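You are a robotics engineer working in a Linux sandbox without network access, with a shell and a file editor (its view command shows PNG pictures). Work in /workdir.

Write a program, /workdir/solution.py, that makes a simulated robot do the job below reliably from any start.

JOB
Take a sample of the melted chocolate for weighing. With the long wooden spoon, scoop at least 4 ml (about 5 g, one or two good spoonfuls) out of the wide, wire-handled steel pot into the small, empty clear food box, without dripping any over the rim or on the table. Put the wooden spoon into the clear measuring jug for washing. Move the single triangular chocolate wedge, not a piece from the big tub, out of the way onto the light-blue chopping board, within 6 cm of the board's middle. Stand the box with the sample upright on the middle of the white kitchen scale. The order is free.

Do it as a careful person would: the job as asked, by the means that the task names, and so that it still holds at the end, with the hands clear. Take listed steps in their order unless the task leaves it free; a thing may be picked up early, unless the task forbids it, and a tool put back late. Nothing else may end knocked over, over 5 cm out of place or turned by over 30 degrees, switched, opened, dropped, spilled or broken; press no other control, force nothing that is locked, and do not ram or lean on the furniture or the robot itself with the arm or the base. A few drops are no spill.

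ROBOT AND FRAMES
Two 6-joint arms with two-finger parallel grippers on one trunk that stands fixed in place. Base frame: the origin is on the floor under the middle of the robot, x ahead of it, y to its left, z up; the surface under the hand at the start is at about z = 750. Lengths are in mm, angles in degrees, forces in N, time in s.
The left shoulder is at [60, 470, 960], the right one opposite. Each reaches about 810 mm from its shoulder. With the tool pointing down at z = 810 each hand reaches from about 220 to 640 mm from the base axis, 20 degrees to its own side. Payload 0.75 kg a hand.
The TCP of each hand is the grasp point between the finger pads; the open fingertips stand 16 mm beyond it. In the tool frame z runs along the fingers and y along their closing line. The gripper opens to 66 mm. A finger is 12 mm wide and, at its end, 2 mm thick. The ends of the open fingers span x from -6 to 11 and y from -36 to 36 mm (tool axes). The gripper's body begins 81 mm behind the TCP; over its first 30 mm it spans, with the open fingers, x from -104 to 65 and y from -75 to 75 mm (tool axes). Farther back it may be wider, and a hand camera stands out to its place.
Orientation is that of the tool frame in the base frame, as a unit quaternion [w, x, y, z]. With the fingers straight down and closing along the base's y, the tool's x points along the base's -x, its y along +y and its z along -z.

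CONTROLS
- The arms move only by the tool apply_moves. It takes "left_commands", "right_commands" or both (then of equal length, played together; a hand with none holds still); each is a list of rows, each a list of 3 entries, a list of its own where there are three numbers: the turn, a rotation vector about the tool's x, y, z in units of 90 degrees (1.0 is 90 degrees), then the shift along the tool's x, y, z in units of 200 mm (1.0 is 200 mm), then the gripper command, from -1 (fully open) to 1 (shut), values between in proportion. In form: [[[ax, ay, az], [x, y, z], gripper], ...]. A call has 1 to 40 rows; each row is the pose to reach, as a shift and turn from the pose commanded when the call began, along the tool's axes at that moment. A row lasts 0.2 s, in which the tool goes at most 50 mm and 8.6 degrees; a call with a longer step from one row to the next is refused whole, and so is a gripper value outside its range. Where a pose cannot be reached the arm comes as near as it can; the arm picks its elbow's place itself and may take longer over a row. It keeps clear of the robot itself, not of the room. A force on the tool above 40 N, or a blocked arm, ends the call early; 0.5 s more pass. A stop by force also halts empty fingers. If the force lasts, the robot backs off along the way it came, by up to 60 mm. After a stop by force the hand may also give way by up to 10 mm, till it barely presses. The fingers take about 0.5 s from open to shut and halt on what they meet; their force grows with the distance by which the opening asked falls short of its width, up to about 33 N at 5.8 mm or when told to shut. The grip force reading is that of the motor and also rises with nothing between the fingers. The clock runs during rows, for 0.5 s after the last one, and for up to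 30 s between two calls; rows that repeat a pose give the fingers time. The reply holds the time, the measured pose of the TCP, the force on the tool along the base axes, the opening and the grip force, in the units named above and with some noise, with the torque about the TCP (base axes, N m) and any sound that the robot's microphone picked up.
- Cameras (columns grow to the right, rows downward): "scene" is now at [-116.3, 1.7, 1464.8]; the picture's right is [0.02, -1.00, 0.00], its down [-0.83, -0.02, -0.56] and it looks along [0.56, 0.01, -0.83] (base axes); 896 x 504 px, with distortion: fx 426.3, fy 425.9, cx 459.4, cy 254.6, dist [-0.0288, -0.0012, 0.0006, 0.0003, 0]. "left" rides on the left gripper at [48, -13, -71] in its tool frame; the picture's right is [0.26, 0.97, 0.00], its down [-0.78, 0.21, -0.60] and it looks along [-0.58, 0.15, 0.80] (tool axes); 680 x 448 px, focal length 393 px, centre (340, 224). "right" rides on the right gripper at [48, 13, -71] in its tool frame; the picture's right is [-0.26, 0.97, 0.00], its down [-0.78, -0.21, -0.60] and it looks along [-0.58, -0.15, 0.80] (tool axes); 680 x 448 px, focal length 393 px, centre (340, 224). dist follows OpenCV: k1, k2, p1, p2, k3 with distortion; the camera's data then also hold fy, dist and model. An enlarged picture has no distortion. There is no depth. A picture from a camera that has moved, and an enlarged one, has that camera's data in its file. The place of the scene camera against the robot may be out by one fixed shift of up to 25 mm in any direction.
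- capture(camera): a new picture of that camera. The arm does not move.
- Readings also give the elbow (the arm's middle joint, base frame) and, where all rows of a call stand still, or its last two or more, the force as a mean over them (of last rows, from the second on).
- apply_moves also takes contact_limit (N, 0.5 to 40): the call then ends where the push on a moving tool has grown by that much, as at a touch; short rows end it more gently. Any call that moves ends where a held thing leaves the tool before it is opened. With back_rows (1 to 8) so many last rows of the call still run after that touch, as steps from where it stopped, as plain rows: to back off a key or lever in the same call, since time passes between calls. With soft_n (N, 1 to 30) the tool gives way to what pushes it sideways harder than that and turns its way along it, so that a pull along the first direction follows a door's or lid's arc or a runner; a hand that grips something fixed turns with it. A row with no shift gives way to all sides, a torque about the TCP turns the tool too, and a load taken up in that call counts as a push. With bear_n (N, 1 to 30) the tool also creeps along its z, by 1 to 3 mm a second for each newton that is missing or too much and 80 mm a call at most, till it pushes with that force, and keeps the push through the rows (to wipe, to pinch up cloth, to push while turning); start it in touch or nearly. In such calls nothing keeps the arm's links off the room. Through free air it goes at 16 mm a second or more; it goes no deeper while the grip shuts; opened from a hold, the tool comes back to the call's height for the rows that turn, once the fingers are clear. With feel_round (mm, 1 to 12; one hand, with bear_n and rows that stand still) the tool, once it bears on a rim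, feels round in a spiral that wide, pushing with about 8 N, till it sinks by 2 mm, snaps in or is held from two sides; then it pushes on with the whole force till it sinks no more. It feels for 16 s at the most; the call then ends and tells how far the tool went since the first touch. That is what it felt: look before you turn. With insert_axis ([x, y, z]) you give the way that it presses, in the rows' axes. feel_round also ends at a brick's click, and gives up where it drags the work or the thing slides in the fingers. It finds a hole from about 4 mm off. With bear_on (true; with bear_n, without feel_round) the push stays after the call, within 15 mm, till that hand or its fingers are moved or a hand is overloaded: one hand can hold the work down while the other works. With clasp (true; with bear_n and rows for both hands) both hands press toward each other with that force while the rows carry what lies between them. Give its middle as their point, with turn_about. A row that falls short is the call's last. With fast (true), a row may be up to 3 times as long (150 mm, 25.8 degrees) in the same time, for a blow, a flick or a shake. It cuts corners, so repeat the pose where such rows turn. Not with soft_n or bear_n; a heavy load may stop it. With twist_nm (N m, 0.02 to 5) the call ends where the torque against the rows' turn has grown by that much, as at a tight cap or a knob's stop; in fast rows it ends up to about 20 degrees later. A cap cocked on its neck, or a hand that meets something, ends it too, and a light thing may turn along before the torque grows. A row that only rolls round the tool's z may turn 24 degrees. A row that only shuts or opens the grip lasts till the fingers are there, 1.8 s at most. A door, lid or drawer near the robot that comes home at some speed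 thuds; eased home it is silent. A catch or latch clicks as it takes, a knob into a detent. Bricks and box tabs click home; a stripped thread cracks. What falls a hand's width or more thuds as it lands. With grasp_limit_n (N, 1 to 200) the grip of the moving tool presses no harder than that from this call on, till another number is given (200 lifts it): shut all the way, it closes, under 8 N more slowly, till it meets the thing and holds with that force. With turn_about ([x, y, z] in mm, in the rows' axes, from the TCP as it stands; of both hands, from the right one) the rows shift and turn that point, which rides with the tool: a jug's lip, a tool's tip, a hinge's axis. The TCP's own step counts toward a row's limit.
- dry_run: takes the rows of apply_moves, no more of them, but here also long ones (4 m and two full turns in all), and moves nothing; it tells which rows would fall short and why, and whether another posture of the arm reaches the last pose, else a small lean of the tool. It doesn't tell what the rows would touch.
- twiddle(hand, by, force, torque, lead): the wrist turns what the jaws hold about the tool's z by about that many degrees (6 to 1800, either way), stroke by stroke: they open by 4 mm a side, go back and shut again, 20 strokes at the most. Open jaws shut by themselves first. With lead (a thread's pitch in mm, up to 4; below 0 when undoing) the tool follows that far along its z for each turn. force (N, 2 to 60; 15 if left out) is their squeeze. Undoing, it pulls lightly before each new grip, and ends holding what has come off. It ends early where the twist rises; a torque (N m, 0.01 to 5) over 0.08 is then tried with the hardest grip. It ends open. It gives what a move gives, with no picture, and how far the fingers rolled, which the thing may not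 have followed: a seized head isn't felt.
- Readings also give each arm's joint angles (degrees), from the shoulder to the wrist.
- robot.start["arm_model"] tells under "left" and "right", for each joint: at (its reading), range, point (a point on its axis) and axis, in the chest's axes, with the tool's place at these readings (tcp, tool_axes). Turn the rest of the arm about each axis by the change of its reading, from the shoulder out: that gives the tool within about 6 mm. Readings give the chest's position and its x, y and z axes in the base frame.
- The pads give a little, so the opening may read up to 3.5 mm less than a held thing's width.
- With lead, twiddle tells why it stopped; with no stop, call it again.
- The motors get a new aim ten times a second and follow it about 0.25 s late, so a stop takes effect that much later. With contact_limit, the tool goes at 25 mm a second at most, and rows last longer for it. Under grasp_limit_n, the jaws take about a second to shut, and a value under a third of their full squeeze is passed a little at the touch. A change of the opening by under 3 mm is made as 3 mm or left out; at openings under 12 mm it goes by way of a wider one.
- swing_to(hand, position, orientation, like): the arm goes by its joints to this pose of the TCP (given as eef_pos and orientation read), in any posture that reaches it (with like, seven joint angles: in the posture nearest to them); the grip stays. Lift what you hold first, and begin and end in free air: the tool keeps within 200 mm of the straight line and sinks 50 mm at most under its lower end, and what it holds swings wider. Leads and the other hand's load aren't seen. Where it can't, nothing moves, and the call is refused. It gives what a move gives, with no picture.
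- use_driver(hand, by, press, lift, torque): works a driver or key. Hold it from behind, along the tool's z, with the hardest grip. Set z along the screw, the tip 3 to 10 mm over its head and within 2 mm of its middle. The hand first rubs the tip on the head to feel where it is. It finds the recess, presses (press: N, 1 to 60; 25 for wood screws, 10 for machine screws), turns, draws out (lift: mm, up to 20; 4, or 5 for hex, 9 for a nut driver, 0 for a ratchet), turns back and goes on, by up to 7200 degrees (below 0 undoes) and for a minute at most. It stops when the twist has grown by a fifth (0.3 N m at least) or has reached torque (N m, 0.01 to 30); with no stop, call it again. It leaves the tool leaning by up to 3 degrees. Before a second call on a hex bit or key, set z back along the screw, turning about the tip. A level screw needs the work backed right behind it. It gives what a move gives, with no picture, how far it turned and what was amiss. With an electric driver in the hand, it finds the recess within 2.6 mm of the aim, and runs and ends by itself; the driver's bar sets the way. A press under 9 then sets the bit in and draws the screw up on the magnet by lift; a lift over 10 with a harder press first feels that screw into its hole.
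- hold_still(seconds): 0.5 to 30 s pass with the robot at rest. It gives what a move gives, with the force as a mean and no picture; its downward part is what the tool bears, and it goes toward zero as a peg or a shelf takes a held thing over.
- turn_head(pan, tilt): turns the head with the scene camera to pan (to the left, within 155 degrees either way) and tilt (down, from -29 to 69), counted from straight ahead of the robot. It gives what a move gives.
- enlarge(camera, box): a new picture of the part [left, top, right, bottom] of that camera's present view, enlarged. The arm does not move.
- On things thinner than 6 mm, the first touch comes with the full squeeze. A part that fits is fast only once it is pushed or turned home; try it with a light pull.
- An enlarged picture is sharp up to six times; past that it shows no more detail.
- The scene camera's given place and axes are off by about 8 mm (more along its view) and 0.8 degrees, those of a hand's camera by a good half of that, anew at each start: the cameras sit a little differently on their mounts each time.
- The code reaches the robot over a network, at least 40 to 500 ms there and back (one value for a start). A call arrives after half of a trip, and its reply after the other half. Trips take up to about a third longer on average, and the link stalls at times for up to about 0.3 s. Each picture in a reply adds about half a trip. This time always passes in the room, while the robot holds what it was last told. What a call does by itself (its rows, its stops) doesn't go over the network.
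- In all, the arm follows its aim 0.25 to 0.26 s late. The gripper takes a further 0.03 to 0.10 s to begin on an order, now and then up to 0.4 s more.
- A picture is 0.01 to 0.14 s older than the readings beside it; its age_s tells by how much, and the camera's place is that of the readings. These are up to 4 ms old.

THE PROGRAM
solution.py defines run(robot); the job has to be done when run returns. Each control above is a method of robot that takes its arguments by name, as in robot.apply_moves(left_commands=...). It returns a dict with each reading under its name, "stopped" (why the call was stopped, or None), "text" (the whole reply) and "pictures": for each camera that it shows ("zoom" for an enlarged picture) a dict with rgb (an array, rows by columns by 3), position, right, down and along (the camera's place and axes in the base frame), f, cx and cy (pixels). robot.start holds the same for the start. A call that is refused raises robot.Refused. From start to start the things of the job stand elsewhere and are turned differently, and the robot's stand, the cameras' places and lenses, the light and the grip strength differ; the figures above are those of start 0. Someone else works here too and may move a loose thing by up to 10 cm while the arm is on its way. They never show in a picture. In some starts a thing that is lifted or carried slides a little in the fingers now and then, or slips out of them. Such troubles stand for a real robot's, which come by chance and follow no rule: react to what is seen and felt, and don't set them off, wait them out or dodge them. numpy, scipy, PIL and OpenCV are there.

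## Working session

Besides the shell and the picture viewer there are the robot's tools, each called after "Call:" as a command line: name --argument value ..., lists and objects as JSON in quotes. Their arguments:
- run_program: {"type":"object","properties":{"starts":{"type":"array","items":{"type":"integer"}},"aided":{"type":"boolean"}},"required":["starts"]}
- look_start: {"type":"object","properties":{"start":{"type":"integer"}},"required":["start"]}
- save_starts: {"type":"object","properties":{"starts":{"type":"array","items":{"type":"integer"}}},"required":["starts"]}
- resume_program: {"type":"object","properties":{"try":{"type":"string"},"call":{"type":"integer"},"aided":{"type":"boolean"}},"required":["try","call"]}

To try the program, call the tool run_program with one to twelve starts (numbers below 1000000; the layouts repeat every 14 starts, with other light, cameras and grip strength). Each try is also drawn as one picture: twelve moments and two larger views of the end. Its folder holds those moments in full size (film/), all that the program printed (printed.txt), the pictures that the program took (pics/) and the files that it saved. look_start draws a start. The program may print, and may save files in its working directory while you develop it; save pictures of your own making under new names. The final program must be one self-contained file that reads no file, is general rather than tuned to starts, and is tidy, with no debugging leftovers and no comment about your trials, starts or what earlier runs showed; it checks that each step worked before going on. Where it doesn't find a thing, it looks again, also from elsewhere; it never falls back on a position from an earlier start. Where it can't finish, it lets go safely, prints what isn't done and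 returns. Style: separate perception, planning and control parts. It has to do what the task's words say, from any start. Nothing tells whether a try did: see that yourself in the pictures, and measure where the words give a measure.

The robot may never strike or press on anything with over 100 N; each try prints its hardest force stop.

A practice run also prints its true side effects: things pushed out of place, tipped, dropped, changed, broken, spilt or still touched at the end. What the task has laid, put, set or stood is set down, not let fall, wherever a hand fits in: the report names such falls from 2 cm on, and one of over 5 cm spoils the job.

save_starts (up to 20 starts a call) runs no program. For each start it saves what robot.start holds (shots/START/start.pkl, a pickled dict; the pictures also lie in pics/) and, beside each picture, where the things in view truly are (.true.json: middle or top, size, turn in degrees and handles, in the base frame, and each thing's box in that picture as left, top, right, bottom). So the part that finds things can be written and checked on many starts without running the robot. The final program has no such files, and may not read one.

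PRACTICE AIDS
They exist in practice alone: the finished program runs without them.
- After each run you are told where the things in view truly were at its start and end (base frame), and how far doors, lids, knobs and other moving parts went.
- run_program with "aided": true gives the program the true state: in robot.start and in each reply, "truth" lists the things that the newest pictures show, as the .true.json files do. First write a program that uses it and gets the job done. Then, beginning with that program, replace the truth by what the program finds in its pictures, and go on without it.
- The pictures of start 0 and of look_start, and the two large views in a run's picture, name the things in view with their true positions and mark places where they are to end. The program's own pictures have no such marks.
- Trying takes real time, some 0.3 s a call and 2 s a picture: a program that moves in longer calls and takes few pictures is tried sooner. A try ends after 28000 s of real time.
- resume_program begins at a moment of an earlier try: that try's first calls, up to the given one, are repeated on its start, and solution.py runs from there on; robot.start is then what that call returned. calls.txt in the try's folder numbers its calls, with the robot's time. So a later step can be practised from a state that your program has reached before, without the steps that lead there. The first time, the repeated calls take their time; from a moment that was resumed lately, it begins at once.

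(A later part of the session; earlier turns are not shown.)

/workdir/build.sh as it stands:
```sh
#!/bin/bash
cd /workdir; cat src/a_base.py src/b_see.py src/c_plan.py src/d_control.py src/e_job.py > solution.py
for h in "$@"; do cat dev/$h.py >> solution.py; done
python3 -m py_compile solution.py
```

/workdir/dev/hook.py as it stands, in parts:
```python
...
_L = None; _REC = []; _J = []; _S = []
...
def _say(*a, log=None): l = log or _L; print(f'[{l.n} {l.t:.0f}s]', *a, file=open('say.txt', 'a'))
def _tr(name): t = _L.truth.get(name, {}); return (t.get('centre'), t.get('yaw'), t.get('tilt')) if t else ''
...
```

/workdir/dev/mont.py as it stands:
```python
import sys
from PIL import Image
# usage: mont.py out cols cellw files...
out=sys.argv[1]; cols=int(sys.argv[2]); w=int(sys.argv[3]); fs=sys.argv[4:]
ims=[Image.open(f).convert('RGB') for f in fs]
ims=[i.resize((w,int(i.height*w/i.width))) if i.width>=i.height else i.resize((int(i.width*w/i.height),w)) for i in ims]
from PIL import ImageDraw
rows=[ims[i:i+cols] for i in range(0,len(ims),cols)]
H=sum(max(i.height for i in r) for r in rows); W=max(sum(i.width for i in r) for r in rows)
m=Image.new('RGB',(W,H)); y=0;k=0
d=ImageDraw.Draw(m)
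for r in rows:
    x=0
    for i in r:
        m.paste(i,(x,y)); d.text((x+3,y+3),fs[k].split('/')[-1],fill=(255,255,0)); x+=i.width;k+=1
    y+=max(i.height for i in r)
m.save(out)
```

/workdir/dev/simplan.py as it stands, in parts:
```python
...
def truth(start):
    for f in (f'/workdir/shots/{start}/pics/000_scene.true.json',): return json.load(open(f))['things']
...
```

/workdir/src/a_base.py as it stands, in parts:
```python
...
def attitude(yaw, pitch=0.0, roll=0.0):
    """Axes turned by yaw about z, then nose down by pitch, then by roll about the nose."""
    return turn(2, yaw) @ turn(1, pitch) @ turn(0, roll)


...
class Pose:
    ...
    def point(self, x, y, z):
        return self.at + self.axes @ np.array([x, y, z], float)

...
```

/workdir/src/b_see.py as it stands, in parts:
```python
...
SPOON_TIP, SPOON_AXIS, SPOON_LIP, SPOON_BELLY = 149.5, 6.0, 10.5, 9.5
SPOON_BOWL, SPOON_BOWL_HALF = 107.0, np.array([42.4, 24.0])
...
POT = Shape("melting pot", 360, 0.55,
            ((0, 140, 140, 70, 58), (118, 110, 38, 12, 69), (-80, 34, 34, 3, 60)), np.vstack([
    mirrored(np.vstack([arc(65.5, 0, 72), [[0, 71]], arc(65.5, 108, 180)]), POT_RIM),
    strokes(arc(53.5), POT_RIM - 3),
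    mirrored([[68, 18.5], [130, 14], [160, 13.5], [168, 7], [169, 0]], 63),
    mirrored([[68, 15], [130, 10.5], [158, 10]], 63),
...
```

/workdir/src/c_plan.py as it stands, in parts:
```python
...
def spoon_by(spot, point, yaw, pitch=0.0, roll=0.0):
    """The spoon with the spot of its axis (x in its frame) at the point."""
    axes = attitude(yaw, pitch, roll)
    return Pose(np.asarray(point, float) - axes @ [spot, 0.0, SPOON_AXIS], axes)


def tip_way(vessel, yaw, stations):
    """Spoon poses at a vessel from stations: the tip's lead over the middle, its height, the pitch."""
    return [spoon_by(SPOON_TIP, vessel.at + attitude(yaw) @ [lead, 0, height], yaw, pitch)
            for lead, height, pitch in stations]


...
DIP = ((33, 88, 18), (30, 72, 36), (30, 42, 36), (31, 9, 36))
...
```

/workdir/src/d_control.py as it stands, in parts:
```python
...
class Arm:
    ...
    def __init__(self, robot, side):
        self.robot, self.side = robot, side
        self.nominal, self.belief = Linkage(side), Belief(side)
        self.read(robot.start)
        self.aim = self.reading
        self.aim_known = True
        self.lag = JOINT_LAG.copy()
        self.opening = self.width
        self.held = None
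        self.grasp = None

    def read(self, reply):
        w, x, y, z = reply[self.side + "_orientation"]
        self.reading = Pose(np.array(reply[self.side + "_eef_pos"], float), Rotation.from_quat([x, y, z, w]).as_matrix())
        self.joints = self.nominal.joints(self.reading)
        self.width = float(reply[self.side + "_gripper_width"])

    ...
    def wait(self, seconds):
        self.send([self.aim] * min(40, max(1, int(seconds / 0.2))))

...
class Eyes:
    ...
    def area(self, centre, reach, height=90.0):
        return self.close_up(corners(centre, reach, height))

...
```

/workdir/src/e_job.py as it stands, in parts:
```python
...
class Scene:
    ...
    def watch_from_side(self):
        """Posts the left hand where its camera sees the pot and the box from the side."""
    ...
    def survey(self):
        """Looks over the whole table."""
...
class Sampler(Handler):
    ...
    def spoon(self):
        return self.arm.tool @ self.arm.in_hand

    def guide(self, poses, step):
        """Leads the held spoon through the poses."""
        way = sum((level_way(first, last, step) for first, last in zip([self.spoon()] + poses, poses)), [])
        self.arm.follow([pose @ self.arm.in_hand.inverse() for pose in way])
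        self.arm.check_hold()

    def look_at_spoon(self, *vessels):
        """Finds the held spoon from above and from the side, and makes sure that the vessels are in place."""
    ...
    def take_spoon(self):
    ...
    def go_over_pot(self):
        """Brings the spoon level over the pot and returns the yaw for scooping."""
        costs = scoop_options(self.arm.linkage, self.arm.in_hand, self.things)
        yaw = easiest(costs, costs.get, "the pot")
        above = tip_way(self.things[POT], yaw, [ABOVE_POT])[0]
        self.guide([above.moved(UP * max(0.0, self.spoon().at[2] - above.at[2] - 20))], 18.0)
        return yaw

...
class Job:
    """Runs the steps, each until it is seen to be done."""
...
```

```bash
cd /workdir; cut -c1-260 runs/021_start25/say.txt | head -40
```

```text
[8 9s] find chopping board [587.4 224.9 750. ] -4 ([608.0, 225.0, 754.0], -93.0, 0)
[9 9s] find chocolate wedge [363.9 313.6 768. ] 0 ([381.0, 293.0, 779.0], -90.0, 0)
[12 23s] align left chocolate wedge [0.72, 1.14] tool-read [-14.8  27.5  -0.9] [2.  1.  0.8]
[14 26s] align left chocolate wedge [0.9, 1.11] tool-read [-13.2  28.7  -1.1] [2.1 1.2 0.6]
[17 31s] took chocolate wedge w 51.1 q [ 46.  23. 123. -43.  42. 128.] tool in thing [-12.1  -1.6  19.5] z [0.32, 0.34, -0.88] ([385.0, 290.0, 779.0], -91.0, 0)
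[24 41s] set down [576.5 230.  758. ] was ([594.0, 205.0, 798.0], -105.0, 1)
[26 46s] find chopping board [586.4 225.  750. ] -4 ([607.0, 225.0, 754.0], -94.0, 0)
[27 46s] find chocolate wedge [574.9 224.9 758. ] -16 ([593.0, 205.0, 769.0], -106.0, 0)
[31 51s] side [0.8, 0.91]
[32 51s] find wooden spoon [ 351.4 -166.4  750. ] 0 ([370.0, -180.0, 758.0], 0.0, 0)
[35 59s] align right wooden spoon [0.72, 1.3] tool-read [-20.6  18.    1.3] [2.9 0.6 1.8]
[39 64s] align right wooden spoon [0.91, 1.25] tool-read [-22.7  16.2  -0.5] [ 2.5 -0.   1.8]
[41 66s] align right wooden spoon [1.08, 1.19] tool-read [-23.1  15.1  -1.1] [ 1.8 -0.4  1.9]
[47 75s] touch right [ 423.2 -180.3  770.2] tool [ 400.4 -165.3  769.1]
[53 80s] took wooden spoon w 10.0 q [42. 43. 82. -9. 65. 48.] tool in thing [49.5  1.7 18.2] z [0.0, -0.17, -0.98] ([370.0, -180.0, 758.0], 0.0, 0)
[59 89s] set down [ 351.4 -136.4  750. ] was ([370.0, -180.0, 767.0], 0.0, 0)
[62 95s] find wooden spoon [ 358.7 -132.7  750. ] -25 ([377.0, -147.0, 758.0], -24.0, 0)
[66 102s] align right wooden spoon [0.7, 1.29] tool-read [-29.2  16.7  -1.8] [2.1 0.7 2.3]
[70 108s] align right wooden spoon [0.81, 1.26] tool-read [-29.5  16.   -1.6] [2.1 0.6 2.1]
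[72 112s] align right wooden spoon [0.87, 1.23] tool-read [-30.   15.7  -1.5] [1.8 0.6 2. ]
[77 120s] touch right [ 346.  -128.4  770.7] tool [ 315.9 -112.7  769.3]
[88 129s] took wooden spoon w 10.8 q [ 57.  31. 107. -28.  36. 107.] tool in thing [-46.9  -1.6  19.3] z [0.28, 0.17, -0.95] ([378.0, -144.0, 758.0], -25.0, 0)
[93 138s] look pot [1.19, 0.96] surprise [ 6.5  2.1 -0.2] tip [ 41.   -4.3 142.7] pitch -0.6 tilt 4 err [-1.9 -0.4  1.2] true tilt 2 hold [-4. -0. -0. -3.  1.  1.]
[96 143s] look pot [1.2, 1.12] surprise [ 0.3 -0.1 -0.3] tip [30.4 -2.1 69.4] pitch 35.8 tilt 36 err [-0.2  0.5 -0.6] true tilt 36 hold [-4. -0. -0. -5.  1.  1.]
[100 150s] look pot [1.18, 1.04] surprise [ 3.8  1.2 13.8] tip [41.3 -2.3 72.3] pitch 1.1 tilt 1 err [0.5 2.  1.2] true tilt 3 hold [-4. -0. -0. -5. -1.  1.]
[105 157s] look pot [1.16, 1.02] surprise [-1.6  0.1  1.8] tip [39.9  0.7 87.4] pitch -2.0 tilt 2 err [-1.   1.6  1.1] true tilt 5 hold [-4. -0. -0. -5. -2.  1.]
[108 161s] look box [1.24, 1.12] surprise [  3.3  -0.4 -10.2] tip [ 31.6 -16.   94.4] pitch -0.3 tilt 1 err [-0.5  0.9  0.5] true tilt 4 hold [-3. -0. -0. -6.  0.  1.]
[113 180s] look box [1.25, 1.15] surprise [-0.   0.2 -1.8] tip [ 29.5 -11.4  84.8] pitch -0.7 tilt 1 err [ 0.1  1.2 -0.2] true tilt 3 hold [-3. -0.  0. -7.  1.  1.]
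[115 185s] PUDDLE 1738.0
[118 186s] look pot [1.19, 1.07] surprise [-1.5 -0.2 -2.3] tip [ 33.3  -0.  106. ] pitch -1.5 tilt 1 err [-0.6  0.9  0.2] true tilt 4 hold [-2. -0.  0. -7.  1.  1.]
[121 190s] look pot [1.23, 1.08] surprise [-2.8 -1.4  2.9] tip [28.2  1.6 79.3] pitch 35.4 tilt 35 err [ 0.1 -0.3 -0.4] true tilt 36 hold [-1. -1.  1. -7.  0.  1.]
[125 198s] look pot [1.26, 1.15] surprise [-0.5  2.1 -5.7] tip [43.4  2.1 67.6] pitch 4.6 tilt 5 err [-1.3  0.7  0.6] true tilt 6 hold [-1. -1.  1. -7.  2.  1.]
[130 206s] look pot [1.17, 1.08] surprise [ 0.9 -0.4 -1.4] tip [42.6  0.9 91.6] pitch -1.5 tilt 2 err [-0.4  0.9  0.5] true tilt 4 hold [-1. -1.  1. -7.  2.  1.]
[133 210s] look box [1.24, 1.16] surprise [  0.3   0.8 -12.8] tip [ 31.  -11.5  85. ] pitch 1.0 tilt 1 err [-0.  -0.1 -0.3] true tilt 5 hold [-3. -1.  1. -8.  4.  1.]
[139 230s] look box [1.23, 1.12] surprise [ 1.2 -0.2 -2.5] tip [ 31.3 -12.1  91.9] pitch -1.1 tilt 1 err [ 1.2  0.4 -0.9] true tilt 4 hold [-3. -1.  1. -8.  5.  1.]
[141 234s] PUDDLE 1631.5
[144 235s] look pot [1.24, 1.04] surprise [ -3.1   0.9 -23.1] tip [33.2  0.7 83.8] pitch 5.1 tilt 5 err [0.2 0.4 0. ] true tilt 6 hold [-1. -1.  2. -8. 12.  2.]
[147 239s] look pot [1.19, 1.1] surprise [-1.7  0.4 -0.2] tip [30.4  4.3 73.3] pitch 35.4 tilt 35 err [ 0.8 -0.5 -0.4] true tilt 36 hold [-1. -1.  3. -8. 12.  1.]
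[151 246s] look pot [1.18, 1.08] surprise [0.3 0.4 1.3] tip [42.3 -0.4 76.2] pitch 2.9 tilt 3 err [ 0.3  0.3 -0.2] true tilt 5 hold [-2. -1.  3. -8. 12.  2.]
[156 254s] look pot [1.16, 1.07] surprise [-1.2  0.6 -0.8] tip [41.   0.6 90.5] pitch -1.4 tilt 1 err [-0.5 -0.1  0.7] true tilt 4 hold [-1. -1.  3. -8. 12.  2.]
```

```bash
cd /workdir; cut -c1-230 runs/021_start25/say.txt | sed -n 41,48p; cat dev/draw.py; ls runs/021_start14/pics | grep zoom.png | head -30 | tr '\n' ' '; echo; ls runs/021_start25/pics | grep zoom.png | tr '\n' ' '; cat runs/021_start14/calls.txt | sed -n 50,66p | cut -c1-150
```

```text
[159 258s] look box [1.23, 1.16] surprise [ 3.5 -0.8  1.1] tip [ 31.7 -13.6  99. ] pitch -2.2 tilt 2 err [0.9 0.8 0.2] true tilt 5 hold [-0. -1.  3. -8. 13.  2.]
[164 277s] look box [1.23, 1.15] surprise [-0.4  0.2 -0.5] tip [ 28.2 -10.4  91.6] pitch -1.5 tilt 2 err [ 0.9  1.6 -0.4] true tilt 5 hold [-0. -1.  3. -8. 13.  2.]
[166 282s] PUDDLE 1627.0
[169 282s] look pot [1.17, 1.19] surprise [-0.6 -0.4 -3.1] tip [ 34.4  -0.3 105.2] pitch -1.3 tilt 1 err [0.3 0.7 0.9] true tilt 5 hold [-0. -1.  3. -8. 13.  2.]
[172 287s] look pot [1.25, 1.09] surprise [ 0.3 -0.9  0.4] tip [29.5  1.9 74.5] pitch 35.4 tilt 35 err [ 1.   0.7 -1.3] true tilt 36 hold [ 0. -1.  3. -8. 13.  2.]
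[176 294s] look pot [1.21, 1.11] surprise [ 0.1  1.  -2.2] tip [43.3  0.3 73. ] pitch 3.6 tilt 4 err [ 0.2 -0.1  0.2] true tilt 6 hold [ 0. -1.  4. -8. 14.  2.]
[181 302s] look pot [1.27, 1.09] surprise [ -1.   -0.2 -23.7] tip [41.1 -0.3 69.2] pitch 5.0 tilt 5 err [-0.6  0.3  0.3] true tilt 6 hold [ 0. -1.  4. -7. 21.  2.]
[184 306s] look box [1.18, 1.19] surprise [ 3.5 -0.5 -0.1] tip [30.3  8.3 97.6] pitch -2.2 tilt 2 err [ 0.4  1.1 -0.1] true tilt 5 hold [ 0. -1.  4. -7. 21.  2.]

def _draw(view, pieces, fn):
    im = view.rgb.astype(np.uint8).copy(); im[view.clear < .5] //= 2
    for p in view.project(pieces).mean(-2): cv2.circle(im, (int(np.clip(p[0], -99, 2000) * 16), int(np.clip(p[1], -99, 2000) * 16)), 16, (255, 0, 255), -1, cv2.LINE_AA, 4)
    cv2.imwrite(fn, im[:, :, ::-1])
_wrap(Job, 'align', lambda s, r, arm, th, *a: _draw(r[0], np.vstack([placed(t.edges, p) for t, p in s.things.items()]), f'{_L.n:03d}al.png'))
def _dl(s, r, *a, **k):
    for v, g, n in zip(r[2], r[1], 'ab'): _draw(v, placed(spoon_outline(g.pose.inverse().point(*v.camera.at)), g.pose), f'{_L.n:03d}{n}.png')
_wrap(Job, 'look_at_spoon', _dl)
006_zoom.png 007_zoom.png 008_zoom.png 009_zoom.png 011_zoom.png 014_zoom.png 026_zoom.png 034_zoom.png 035_zoom.png 038_zoom.png 040_zoom.png 041_zoom.png 044_zoom.png 049_zoom.png 073_zoom.png 074_zoom.png 077_zoom.png 078_zoom.png 082_zoom.png 083_zoom.png 087_zoom.png 088_zoom.png 091_zoom.png 092_zoom.png 094_zoom.png 095_zoom.png 098_zoom.png 099_zoom.png 102_zoom.png 103_zoom.png 
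006_zoom.png 007_zoom.png 008_zoom.png 009_zoom.png 011_zoom.png 014_zoom.png 025_zoom.png 033_zoom.png 034_zoom.png 036_zoom.png 039_zoom.png 040_zoom.png 043_zoom.png 047_zoom.png 077_zoom.png 081_zoom.png 086_zoom.png 113_zoom.png 114_zoom.png 116_zoom.png 117_zoom.png 121_zoom.png 122_zoom.png 127_zoom.png 128_zoom.png 130_zoom.png 131_zoom.png 137_zoom.png 138_zoom.png 140_zoom.png 142_zoom.png 143_zoom.png 146_zoom.png 147_zoom.png 150_zoom.png 151_zoom.png 156_zoom.png 157_zoom.png 159_zoom.png 160_zoom.png 167_zoom.png 168_zoom.png 170_zoom.png 172_zoom.png 173_zoom.png 175_zoom.png 176_zoom.png 180_zoom.png 181_zoom.png 185_zoom.png 186_zoom.png 189_zoom.png 190_zoom.png 195_zoom.png 196_zoom.png 198_zoom.png 200_zoom.png 201_zoom.png 203_zoom.png 204_zoom.png 208_zoom.png 209_zoom.png 213_zoom.png 214_zoom.png 216_zoom.png 217_zoom.png 222_zoom.png 223_zoom.png 226_zoom.png 228_zoom.png 229_zoom.png 231_zoom.png 232_zoom.png 241_zoom.png 242_zoom.png 243_zoom.png 244_zoom.png 245_zoom.png 246_zoom.png 247_zoom.png 249_zoom.png 250_zoom.png 251_zoom.png 252_zoom.png 253_zoom.png 254_zoom.png 255_zoom.png 256_zoom.png 258_zoom.png 259_zoom.png 260_zoom.png 261_zoom.png 262_zoom.png 263_zoom.png 264_zoom.png 265_zoom.png 266_zoom.png 268_zoom.png 269_zoom.png 271_zoom.png 272_zoom.png 273_zoom.png 274_zoom.png 278_zoom.png 288_zoom.png 302_zoom.png 303_zoom.png 304_zoom.png 305_zoom.png 306_zoom.png 307_zoom.png 308_zoom.png 50 80.3 s apply_moves
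51 81.0 s apply_moves
52 81.8 s apply_moves
53 82.6 s apply_moves
54 83.4 s apply_moves
55 84.9 s apply_moves
56 88.2 s apply_moves
57 89.0 s swing_to
58 92.1 s apply_moves
59 92.3 s enlarge
60 92.4 s enlarge
61 97.7 s apply_moves
62 97.7 s enlarge
63 97.8 s enlarge
64 103.4 s apply_moves
65 107.0 s apply_moves
66 107.0 s enlarge
```

```bash
cd /workdir/runs/021_start14/pics; python3 ../../../dev/mont.py /tmp/m.png 3 520 073_zoom.png 074_zoom.png 077_zoom.png 078_zoom.png 082_zoom.png 083_zoom.png; cd ../../021_start25/pics;  python3 ../../../dev/mont.py /tmp/m2.png 4 400 140_zoom.png 170_zoom.png 198_zoom.png 308_zoom.png 127_zoom.png 156_zoom.png 185_zoom.png 213_zoom.png 216_zoom.png 217_zoom.png 222_zoom.png 226_zoom.png
```

```text
(no output)
```

View /tmp/m.png

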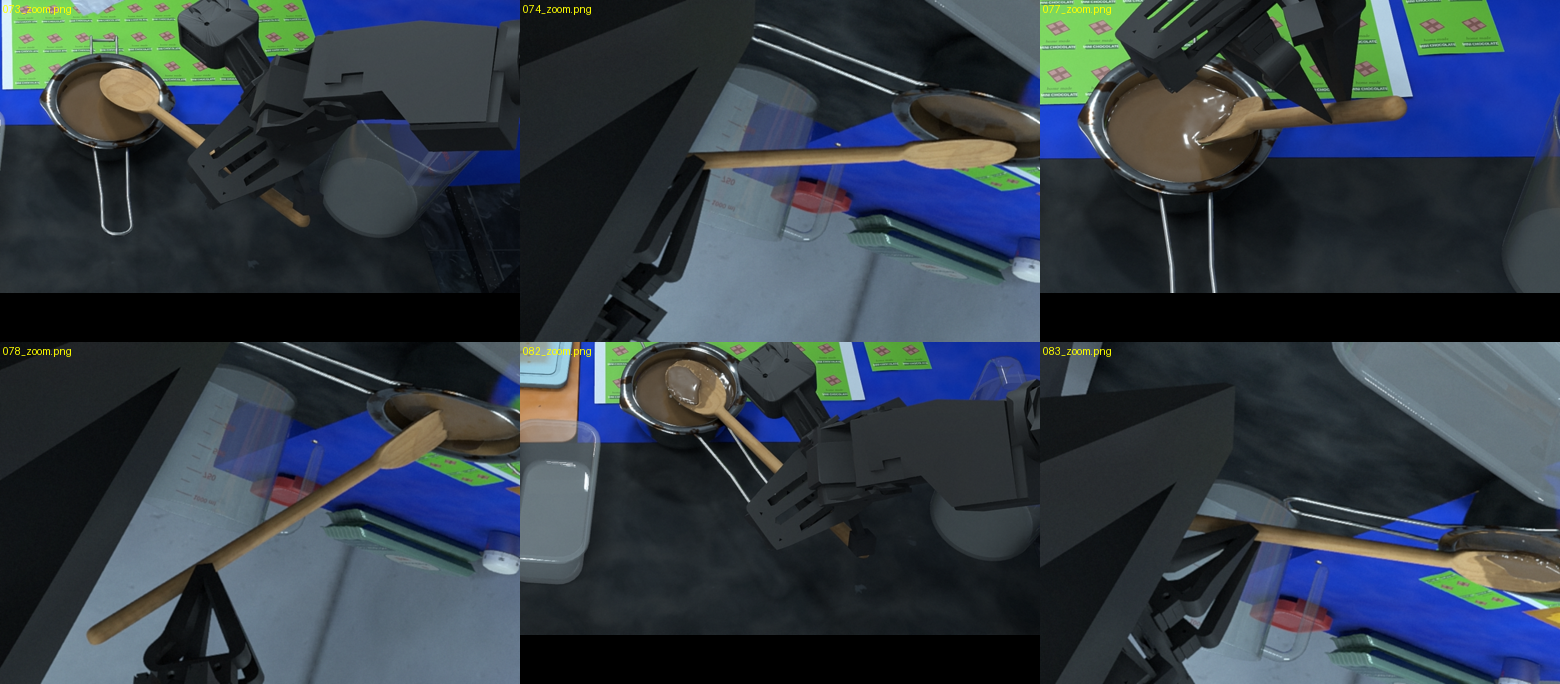

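View /tmp/m2.png

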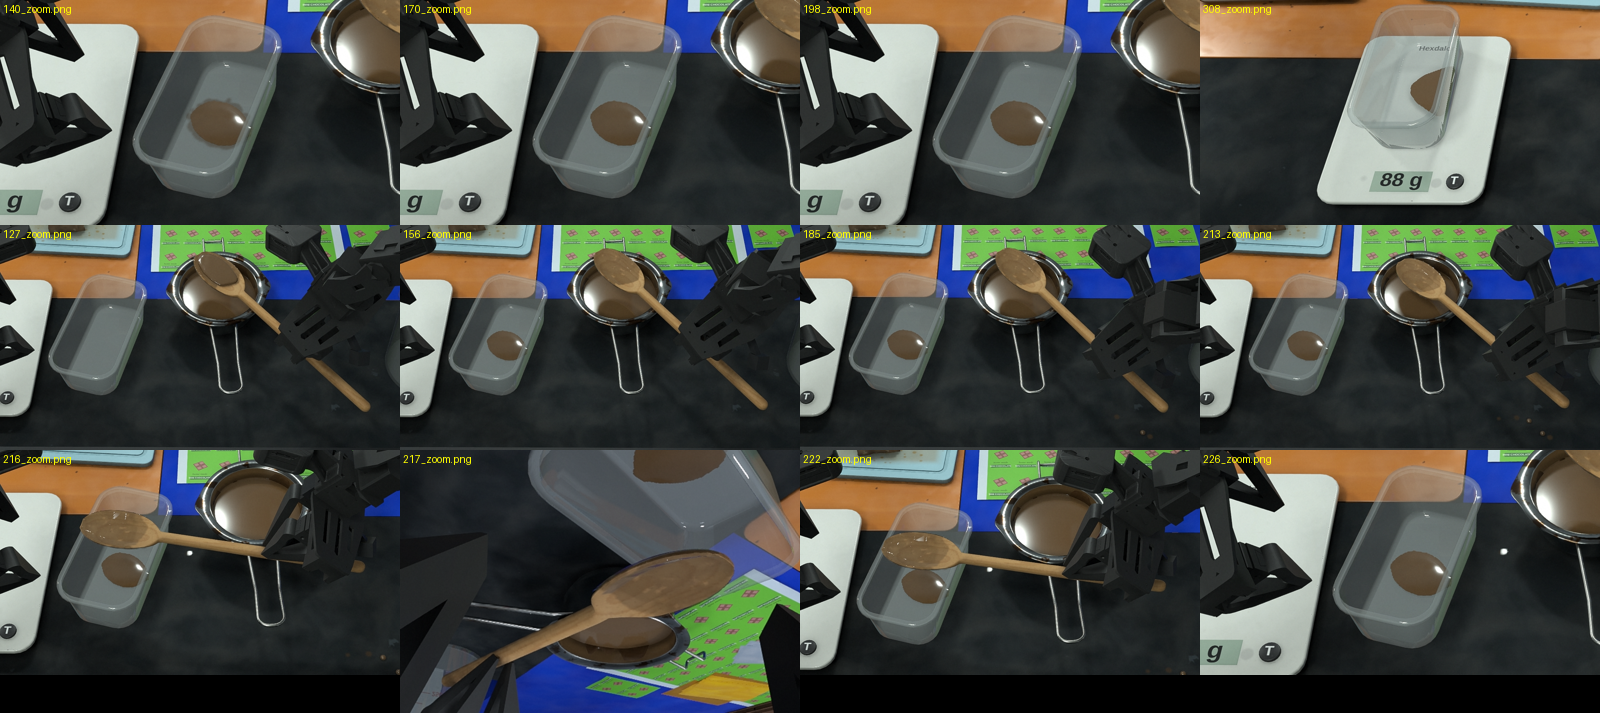

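```bash
cd /workdir/runs/021_start25/pics;  python3 ../../../dev/mont.py /tmp/m2.png 4 400 116_zoom.png 117_zoom.png 121_zoom.png 122_zoom.png 146_zoom.png 147_zoom.png 150_zoom.png 151_zoom.png 175_zoom.png 176_zoom.png 180_zoom.png 181_zoom.png; cd ..; awk '$1>=91 && $1<=176' log.txt | cut -c1-110
```

```text
91 138.2 apply_moves right rows 22 {} p [313.0, -132.8, 902.2] F [-9.8, -11.6, -1.4] w 10.8 23.3  | 
94 142.6 apply_moves right rows 14 {} p [340.0, -111.1, 951.4] F [-16.1, -18.4, -4.5] w 10.8 22.8  | 
97 146.3 apply_moves right rows 11 {} p [341.7, -108.3, 890.5] F [2.2, 3.4, 5.7] w 11.2 22.8  | 
98 149.9 apply_moves right rows 15 {} p [310.6, -131.5, 837.3] F [11.8, 13.8, -6.4] w 11.1 23.1  | 
101 151.5 apply_moves right rows 1 {} p [311.1, -131.1, 846.2] F [-2.7, 0.1, -8.8] w 11.1 23.0  | 
102 156.1 apply_moves right rows 20 {} p [312.7, -130.2, 848.7] F [-0.5, 1.5, -9.2] w 10.8 23.1  | 
103 157.1 apply_moves right rows 2 {} p [310.8, -132.4, 841.8] F [11.0, 12.0, -4.5] w 10.8 23.0  | 
106 161.1 apply_moves right rows 13 {} p [307.4, -30.5, 857.1] F [-8.9, -15.8, 0.5] w 10.8 23.1  | 
109 168.5 apply_moves right rows 30 {} p [298.7, -10.2, 925.9] F [1.7, 2.4, 4.3] w 10.7 22.8  | 
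110 174.1 apply_moves right rows 25 {} p [298.1, -10.8, 924.5] F [0.9, -1.6, 3.2] w 10.7 22.8  | 
111 180.5 apply_moves right rows 29 {} p [301.3, -30.0, 846.0] F [9.7, 17.8, -6.3] w 10.7 22.8  | 
114 184.9 apply_moves right rows 9 {} p [305.0, -132.3, 864.1] F [9.2, 13.5, -5.3] w 10.7 22.9  | 
116 185.8 apply_moves right rows 1 {} p [304.4, -134.9, 864.5] F [8.2, 13.5, -6.8] w 10.7 22.6  | 
119 190.4 apply_moves right rows 14 {} p [335.2, -109.1, 960.8] F [-16.1, -18.9, -5.1] w 10.7 23.0  | 
122 194.4 apply_moves right rows 12 {} p [338.6, -106.3, 891.5] F [2.9, 3.5, 4.6] w 11.2 23.4  | 
123 198.0 apply_moves right rows 15 {} p [312.5, -126.4, 848.1] F [11.6, 13.3, -4.5] w 10.7 22.9  | 
126 199.7 apply_moves right rows 2 {} p [311.2, -128.3, 848.6] F [10.3, 14.4, -5.7] w 10.7 23.3  | 
127 204.3 apply_moves right rows 20 {} p [310.6, -128.6, 848.6] F [8.4, 10.4, -5.9] w 10.7 23.3  | 
128 205.5 apply_moves right rows 3 {} p [310.0, -127.9, 849.7] F [9.7, 12.9, -5.7] w 10.7 23.0  | 
131 209.6 apply_moves right rows 13 {} p [299.1, -27.8, 854.4] F [-8.2, -14.4, 0.4] w 10.7 23.0  | 
134 217.0 apply_moves right rows 30 {} p [293.8, -10.0, 920.0] F [0.5, -2.0, 4.4] w 10.7 23.2  | 
135 217.8 apply_moves right rows 1 {} p [293.3, -10.7, 919.5] F [2.4, 3.3, 4.0] w 10.7 22.8  | 
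136 223.4 apply_moves right rows 25 {} p [293.0, -11.4, 918.3] F [0.7, -0.4, 3.6] w 10.7 23.5  | 
137 229.8 apply_moves right rows 29 {} p [296.7, -27.4, 853.2] F [9.1, 17.2, -5.3] w 10.7 23.2  | 
140 234.1 apply_moves right rows 9 {} p [303.9, -129.6, 868.2] F [7.3, 12.6, -6.0] w 10.7 23.4  | 
142 235.0 apply_moves right rows 1 {} p [302.3, -132.7, 865.4] F [1.9, 1.0, 5.3] w 10.7 23.3  | 
145 239.0 apply_moves right rows 12 {} p [332.6, -106.6, 955.9] F [-13.0, -15.5, -4.8] w 10.7 23.6  | 
148 242.7 apply_moves right rows 11 {} p [335.6, -105.6, 892.3] F [2.1, 3.6, 5.6] w 11.1 22.9  | 
149 246.4 apply_moves right rows 15 {} p [309.8, -127.4, 850.5] F [8.8, 12.8, -5.7] w 10.7 22.8  | 
152 248.2 apply_moves right rows 1 {} p [309.6, -128.3, 848.9] F [-0.4, -0.8, 4.9] w 10.7 22.7  | 
153 252.8 apply_moves right rows 20 {} p [308.6, -128.9, 847.5] F [-1.0, -1.3, 3.8] w 10.7 22.8  | 
154 253.9 apply_moves right rows 3 {} p [310.0, -128.9, 849.0] F [9.2, 12.8, -6.8] w 10.7 23.0  | 
157 257.9 apply_moves right rows 13 {} p [295.1, -28.0, 853.4] F [-7.6, -14.9, 1.7] w 10.7 23.1  | 
160 265.3 apply_moves right rows 30 {} p [292.9, -7.2, 923.7] F [1.8, -0.9, 3.0] w 10.7 22.6  | 
161 270.8 apply_moves right rows 25 {} p [292.7, -7.6, 922.9] F [-0.3, -3.3, 3.1] w 10.7 23.3  | 
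162 277.2 apply_moves right rows 29 {} p [292.8, -30.5, 848.7] F [3.0, 8.6, 1.4] w 10.7 22.8  | 
165 281.5 apply_moves right rows 9 {} p [306.7, -133.3, 865.4] F [7.5, 13.3, -7.4] w 10.7 22.9  | 
167 282.5 apply_moves right rows 1 {} p [306.1, -134.6, 864.8] F [2.4, 5.7, -0.4] w 10.7 22.6  | 
170 287.0 apply_moves right rows 14 {} p [332.5, -108.3, 957.4] F [-13.8, -16.9, -5.5] w 10.7 22.1  | 
173 290.7 apply_moves right rows 11 {} p [335.4, -106.4, 892.4] F [1.3, 3.5, 5.6] w 11.1 22.8  | 
174 294.4 apply_moves right rows 15 {} p [311.4, -127.4, 849.7] F [9.8, 13.2, -4.6] w 10.7 22.9  | 
```

View /tmp/m2.png

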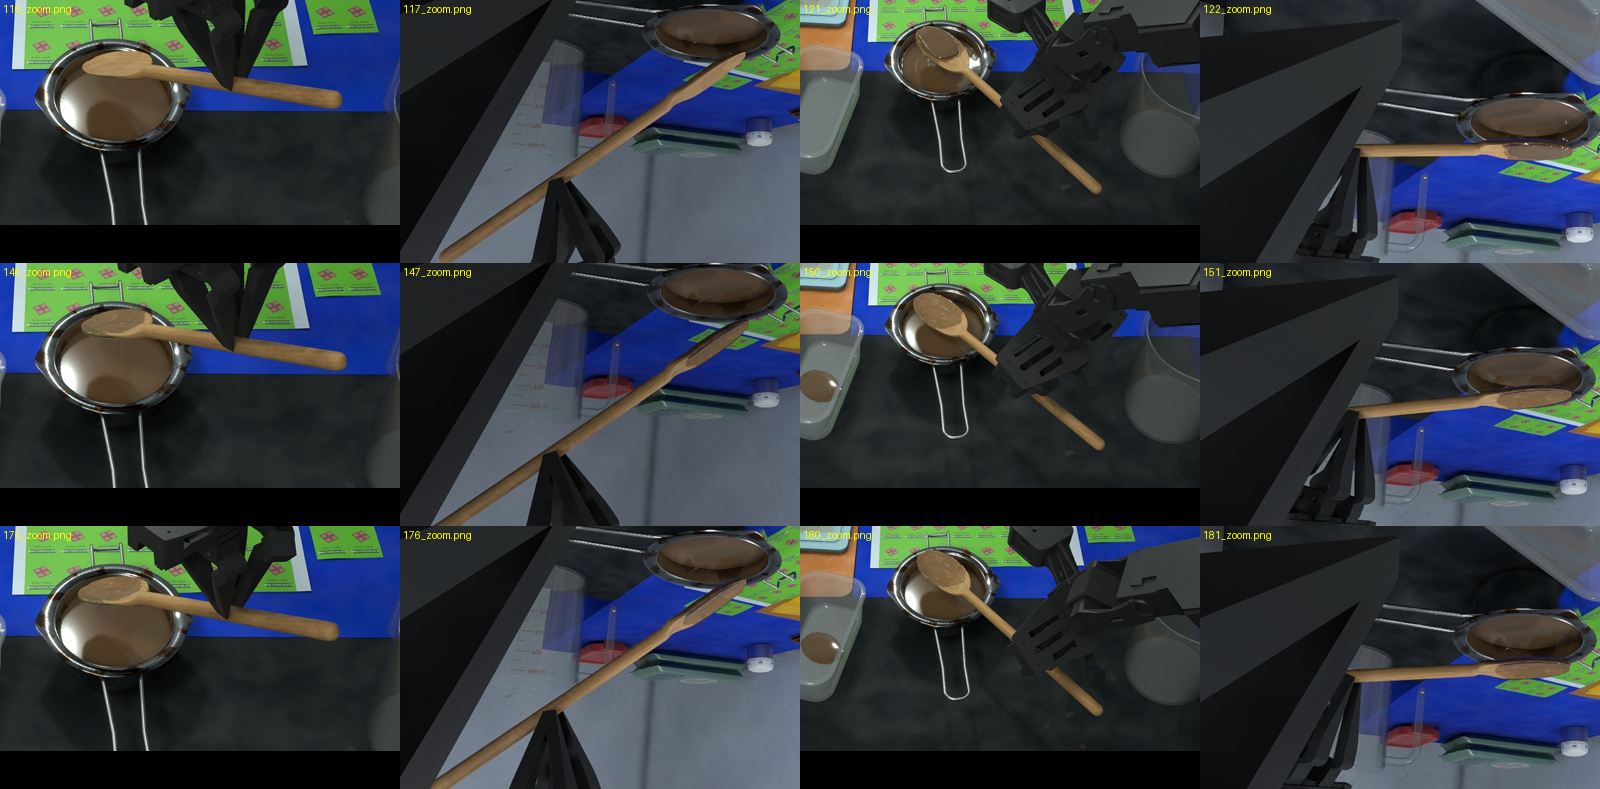

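```bash
cd /workdir; sed -i 's/        self.opening = self.width$/        self.opening = FULLY_OPEN/' src/d_control.py; cat > dev/exp2.py <<'E'
def _run(robot):
    job = Job(robot); sc = job.scene; s = job.sampler; sc.survey(); sc.watch_from_side(); s.take_spoon(); pot = sc.things[POT]
    OUT = ((41, 35, 21), (42, 47, 14), (42, 60, 7), (42, 74, 3))
    trials = [(((31, 13, 36),), 0, ((38, 22, 29),) + OUT),
              (((31, 13, 36),), 3, ((38, 22, 29),) + OUT),
              (((31, 9, 36),), 0, ((38, 22, 29),) + OUT),
              (((38, 22, 29), (43, 22, 26)), 0, ((44, 35, 19),) + OUT[1:]),
              (((24, 6, 46),), 0, ((30, 30, 46), (38, 42, 21)) + OUT[1:]),
              (((31, 11, 36), (37, 12, 31)), 0, ((42, 21, 26), (44, 35, 19)) + OUT[1:]),
              (((31, 4, 36),), 0, ((38, 22, 29),) + OUT)]
    for k, (down, dwell, up) in enumerate(trials):
        yaw = s.go_over_pot()
        if k == 0: s.look_at_spoon(POT)
        s.guide(tip_way(pot, yaw, DIP[:2]), 12.0); s.look_at_spoon(POT)
        s.guide(tip_way(pot, yaw, DIP[1:3] + down), 7.0)
        if dwell: s.arm.wait(dwell)
        v = sc.eyes.area(pot.at, (110, 160), 100); t = _L.truth['wooden spoon']; now = s.spoon()
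        _say('TRIAL', k, down, 'est tip', attitude(yaw).T @ (now.point(SPOON_TIP, 0, 6) - pot.at), round(now.pitch, 1), 'est centre z', round(now.point(0, 0, 8)[2], 1), 'true', t['centre'], t['tilt'], 'pot', _tr('melting pot'))
        s.guide(tip_way(pot, yaw, up), 5.0)
        v2 = sc.eyes.area(pot.at + [30, 0, 0], (75, 75), 80)
        cv2.imwrite(f't{k}a.png', v.rgb.astype(np.uint8)[..., ::-1]); cv2.imwrite(f't{k}b.png', v2.rgb.astype(np.uint8)[..., ::-1])
        if k < len(trials) - 1: s.guide(tip_way(pot, yaw, [(25, 62, 45)]), 12.0); s.arm.wait(3)
E
./build.sh hook exp2
```

```text
(no output)
```

Call:
run_program --starts '[15]' --aided true

```text
start 15: the program ran to its end; ended at 82 s after 50 calls; force stops 0; side effects: wooden spoon is still touched; picture: runs/022_start15/film.png
truly, at the start (base frame, mm): wooden spoon middle [420.0, -180.0, 758.0], turned 0.0 degrees; melting pot middle [529.0, -50.0, 784.0], turned 90.0 degrees; food box middle [461.0, 125.0, 780.0], turned -174.0 degrees; measuring jug middle [475.0, -280.0, 822.0], turned 0.0 degrees; chocolate wedge middle [431.0, 293.0, 779.0], turned -90.0 degrees; chopping board top [657.0, 213.0, 758.0], turned -93.0 degrees; kitchen scale pan top [428.0, 300.0, 768.0], turned -90.0 degrees; kitchen scale tare button middle [324.0, 245.0, 769.0], slid to -0.0 (shut 0.0, open 2.0); kitchen scale middle [410.0, 300.0, 759.0], turned -90.0 degrees
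truly, at the end (base frame, mm): wooden spoon middle [444.0, -115.0, 923.0], turned 55.0 degrees; melting pot middle [529.0, -50.0, 784.0], turned 90.0 degrees; food box middle [461.0, 125.0, 780.0], turned -174.0 degrees; measuring jug middle [475.0, -280.0, 822.0], turned 0.0 degrees; chocolate wedge middle [431.0, 293.0, 779.0], turned -90.0 degrees; chopping board top [657.0, 213.0, 758.0], turned -93.0 degrees; kitchen scale pan top [428.0, 300.0, 768.0], turned -90.0 degrees; kitchen scale tare button middle [324.0, 245.0, 769.0], slid to -0.0 (shut 0.0, open 2.0); kitchen scale middle [410.0, 300.0, 759.0], turned -90.0 degrees; label strip middle [652.0, -262.0, 751.0], its own corners [[600.0, -231.0, 750.0], [604.0, -299.0, 750.0], [704.0, -293.0, 750.0], [700.0, -225.0, 750.0]], 100% lying open; foil wrapper middle [718.0, -27.0, 751.0], its own corners [[669.0, -19.0, 751.0], [697.0, -72.0, 751.0], [767.0, -35.0, 750.0], [739.0, 18.0, 751.0]], 100% lying open; foil wrapper middle [721.0, -33.0, 751.0], its own corners [[671.0, -37.0, 751.0], [711.0, -82.0, 751.0], [771.0, -29.0, 751.0], [731.0, 16.0, 751.0]], 100% lying open; foil wrapper middle [724.0, -35.0, 751.0], its own corners [[674.0, -33.0, 751.0], [708.0, -82.0, 751.0], [774.0, -37.0, 751.0], [740.0, 12.0, 751.0]], 100% lying open; label sheet middle [753.0, -66.0, 750.0], its own corners [[551.0, 78.0, 750.0], [557.0, -219.0, 751.0], [955.0, -210.0, 750.0], [949.0, 87.0, 750.0]], 100% lying open; chopping board middle [658.0, 225.0, 754.0], turned -93.0 degrees; gold pouch middle [788.0, -152.0, 751.0], its own corners [[717.0, -121.0, 750.0], [731.0, -206.0, 751.0], [859.0, -183.0, 751.0], [845.0, -98.0, 751.0]], 100% lying open
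truly, parts that move: kitchen scale tare button slides from 0 (shut) to 2 (open) mm: -0 at the start, -0 to -0 on the way, -0 at the end
Traceback (most recent call last):
  File "solution.py", line 1671, in run
    try: _run(_L)
         ~~~~^^^^
  File "solution.py", line 1699, in _run
    if k < len(trials) - 1: s.guide(tip_way(pot, yaw, [(25, 62, 45)]), 12.0); s.arm.wait(3)
                            ~~~~~~~^^^^^^^^^^^^^^^^^^^^^^^^^^^^^^^^^^^^^^^^^
  File "solution.py", line 1416, in guide
    self.arm.follow([pose @ self.arm.in_hand.inverse() for pose in way])
    ~~~~~~~~~~~~~~~^^^^^^^^^^^^^^^^^^^^^^^^^^^^^^^^^^^^^^^^^^^^^^^^^^^^^
  File "solution.py", line 985, in follow
    self.follow_joints(wanted[first:first + 30])
    ~~~~~~~~~~~~~~~~~~^^^^^^^^^^^^^^^^^^^^^^^^^^
  File "solution.py", line 1000, in follow_joints
    self.send(aims[first:first + 40])
    ~~~~~~~~~^^^^^^^^^^^^^^^^^^^^^^^^
  File "solution.py", line 974, in send
    raise Trouble(f"the {self.side} arm was stopped: {reply['stopped'] or 'out of reach'}")
<run_path>.Trouble: the right arm was stopped: out of reach
```

```bash
cd /workdir; grep TRIAL runs/022_start15/say.txt; cp runs/022_start15/t0b.png /tmp/t0b_first.png; python3 - <<'E'
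s=open('/workdir/dev/exp2.py').read()
s=s.replace("s.guide(tip_way(pot, yaw, [(25, 62, 45)]), 12.0); s.arm.wait(3)","w = [spoon_by(SPOON_BOWL, pot.at + [0, 0, 92], yaw, p, -r) for p, r in ((5, 0), (20, 65))]; s.guide(w, 12.0); s.arm.wait(2); s.guide(w[:1], 12.0)")
s=s.replace("(((24, 6, 46),), 0, ((30, 30, 46), (38, 42, 21))","(((24, 6, 42),), 0, ((30, 28, 40), (38, 42, 21))")
s=s.replace("yaw = s.go_over_pot()\n        if k == 0: s.look_at_spoon(POT)","if k == 0: yaw = s.go_over_pot(); s.look_at_spoon(POT)")
open('/workdir/dev/exp2.py','w').write(s)
E
./build.sh hook exp2
```

```text
[44 74s] TRIAL 0 ((31, 13, 36),) est tip [29.6  2.   8.2] 36.6 est centre z 849.0 true [438.0, -121.0, 850.0] 37 pot ([529.0, -50.0, 784.0], 90.0, 0)
```

Call:
run_program --starts '[15]' --aided true

```text
start 15: the program ran to its end; ended at 229 s after 111 calls; force stops 0; side effects: spilled 6 ml or g; wooden spoon is still touched; something was spilt; picture: runs/023_start15/film.png
truly, at the start (base frame, mm): wooden spoon middle [420.0, -180.0, 758.0], turned 0.0 degrees; melting pot middle [529.0, -50.0, 784.0], turned 90.0 degrees; food box middle [461.0, 125.0, 780.0], turned -174.0 degrees; measuring jug middle [475.0, -280.0, 822.0], turned 0.0 degrees; chocolate wedge middle [431.0, 293.0, 779.0], turned -90.0 degrees; chopping board top [657.0, 213.0, 758.0], turned -93.0 degrees; kitchen scale pan top [428.0, 300.0, 768.0], turned -90.0 degrees; kitchen scale tare button middle [324.0, 245.0, 769.0], slid to -0.0 (shut 0.0, open 2.0); kitchen scale middle [410.0, 300.0, 759.0], turned -90.0 degrees
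truly, at the end (base frame, mm): wooden spoon middle [428.0, -138.0, 837.0], turned 57.0 degrees; melting pot middle [529.0, -50.0, 784.0], turned 90.0 degrees; food box middle [461.0, 125.0, 780.0], turned -174.0 degrees; measuring jug middle [475.0, -280.0, 822.0], turned 0.0 degrees; chocolate wedge middle [431.0, 293.0, 779.0], turned -90.0 degrees; chopping board top [657.0, 213.0, 758.0], turned -93.0 degrees; kitchen scale pan top [428.0, 300.0, 768.0], turned -90.0 degrees; kitchen scale tare button middle [324.0, 245.0, 769.0], slid to -0.0 (shut 0.0, open 2.0); kitchen scale middle [410.0, 300.0, 759.0], turned -90.0 degrees; label strip middle [652.0, -262.0, 751.0], its own corners [[600.0, -231.0, 750.0], [604.0, -299.0, 750.0], [704.0, -293.0, 750.0], [700.0, -225.0, 750.0]], 100% lying open; foil wrapper middle [718.0, -27.0, 751.0], its own corners [[669.0, -19.0, 751.0], [697.0, -72.0, 751.0], [767.0, -35.0, 750.0], [739.0, 18.0, 751.0]], 100% lying open; foil wrapper middle [721.0, -33.0, 751.0], its own corners [[671.0, -37.0, 751.0], [711.0, -82.0, 751.0], [771.0, -29.0, 751.0], [731.0, 16.0, 751.0]], 100% lying open; foil wrapper middle [724.0, -35.0, 751.0], its own corners [[674.0, -33.0, 751.0], [708.0, -82.0, 751.0], [774.0, -37.0, 751.0], [740.0, 12.0, 751.0]], 100% lying open; label sheet middle [753.0, -66.0, 750.0], its own corners [[551.0, 78.0, 750.0], [557.0, -219.0, 751.0], [955.0, -210.0, 750.0], [949.0, 87.0, 750.0]], 100% lying open; gold pouch middle [784.0, -202.0, 751.0], its own corners [[716.0, -164.0, 751.0], [722.0, -249.0, 750.0], [852.0, -240.0, 750.0], [846.0, -155.0, 750.0]], 100% lying open; gold pouch middle [788.0, -152.0, 751.0], its own corners [[717.0, -121.0, 750.0], [731.0, -206.0, 751.0], [859.0, -183.0, 751.0],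 [845.0, -98.0, 751.0]], 100% lying open
truly, parts that move: kitchen scale tare button slides from 0 (shut) to 2 (open) mm: -0 at the start, -0 to -0 on the way, -0 at the end
```

```bash
cd /workdir/runs/023_start15; grep -E "TRIAL|look" say.txt | cut -c1-190; python3 ../../dev/mont.py /tmp/m.png 4 400 t0b.png t1b.png t2b.png t3b.png t4b.png t5b.png t6b.png t6a.png t0a.png t1a.png t3a.png t4a.png
```

```text
[40 65s] look pot [1.15, 1.05] surprise [-1.6  1.3  1.4] tip [ 31.8   0.6 129.6] pitch -1.2 tilt 4 err [-0.5 -0.   0.6] true tilt 2 hold [ 0.  0.  0. -3. -1.  0.]
[43 70s] look pot [1.11, 1.12] surprise [ 1.9 -5.8  1.3] tip [24.8 -9.9 66.5] pitch 36.2 tilt 36 err [ 0.5  0.3 -0.6] true tilt 37 hold [ 0.  0.  2. -5. -1.  1.]
[45 74s] TRIAL 0 ((31, 13, 36),) est tip [29.8 -0.3  8. ] 36.3 est centre z 848.2 true [440.0, -122.0, 848.0] 37 pot ([529.0, -50.0, 784.0], 90.0, 0)
[53 94s] look pot [1.08, 1.08] surprise [2.9 4.8 7.6] tip [35.7  0.6 80.6] pitch 33.8 tilt 34 err [ 1.  -0.  -0.6] true tilt 34 hold [ 0.  0.  2. -5. -2.  1.]
[56 102s] TRIAL 1 ((31, 13, 36),) est tip [31.   4.  11.3] 35.9 est centre z 850.5 true [438.0, -121.0, 851.0] 36 pot ([529.0, -50.0, 784.0], 90.0, 0)
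[64 122s] look pot [1.11, 1.11] surprise [0.2 1.9 3.4] tip [29.  -0.5 74.7] pitch 35.3 tilt 35 err [ 0.1 -0.2 -0.3] true tilt 36 hold [ 1.  0.  2. -5. -3.  1.]
[66 126s] TRIAL 2 ((31, 9, 36),) est tip [31.6  2.3  5.5] 36.0 est centre z 845.0 true [439.0, -121.0, 844.0] 36 pot ([529.0, -50.0, 784.0], 90.0, 0)
[74 147s] look pot [1.09, 1.12] surprise [1.3 3.9 4.2] tip [31.  -1.  74.3] pitch 34.7 tilt 35 err [ 0.6  0.1 -0. ] true tilt 35 hold [ 1.  0.  2. -5. -4.  1.]
[76 151s] TRIAL 3 ((38, 22, 29), (43, 22, 26)) est tip [42.   1.7 16.5] 26.6 est centre z 835.3 true [438.0, -125.0, 835.0] 27 pot ([529.0, -50.0, 784.0], 90.0, 0)
[84 170s] look pot [1.12, 1.1] surprise [-1.4 -0.6 -0.7] tip [27.1 -0.1 70.3] pitch 36.4 tilt 36 err [ 0.1 -0.4 -0.4] true tilt 37 hold [ 1.  0.  2. -5. -4.  1.]
[86 174s] TRIAL 4 ((24, 6, 42),) est tip [23.8  1.   4.2] 42.2 est centre z 856.1 true [441.0, -119.0, 856.0] 43 pot ([529.0, -50.0, 784.0], 90.0, 0)
[94 196s] look pot [1.12, 1.12] surprise [-0.1 -0.1 -0.1] tip [29.2 -0.7 70.4] pitch 36.5 tilt 36 err [-0.3  0.3 -0.2] true tilt 37 hold [ 1.  0.  2. -5. -5.  1.]
[96 200s] TRIAL 5 ((31, 11, 36), (37, 12, 31)) est tip [34.2  0.9  4.6] 31.5 est centre z 834.5 true [439.0, -124.0, 837.0] 31 pot ([529.0, -50.0, 784.0], 90.0, 0)
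[104 220s] look pot [1.08, 1.12] surprise [0.9 3.  3.3] tip [31.   0.4 73.6] pitch 35.1 tilt 35 err [-0.1  0.4 -0.8] true tilt 36 hold [ 1.  0.  2. -5. -5.  1.]
[106 225s] TRIAL 6 ((31, 4, 36),) est tip [28.8  0.6 -1.1] 36.6 est centre z 839.5 true [439.0, -122.0, 841.0] 36 pot ([529.0, -50.0, 784.0], 90.0, 0)
```

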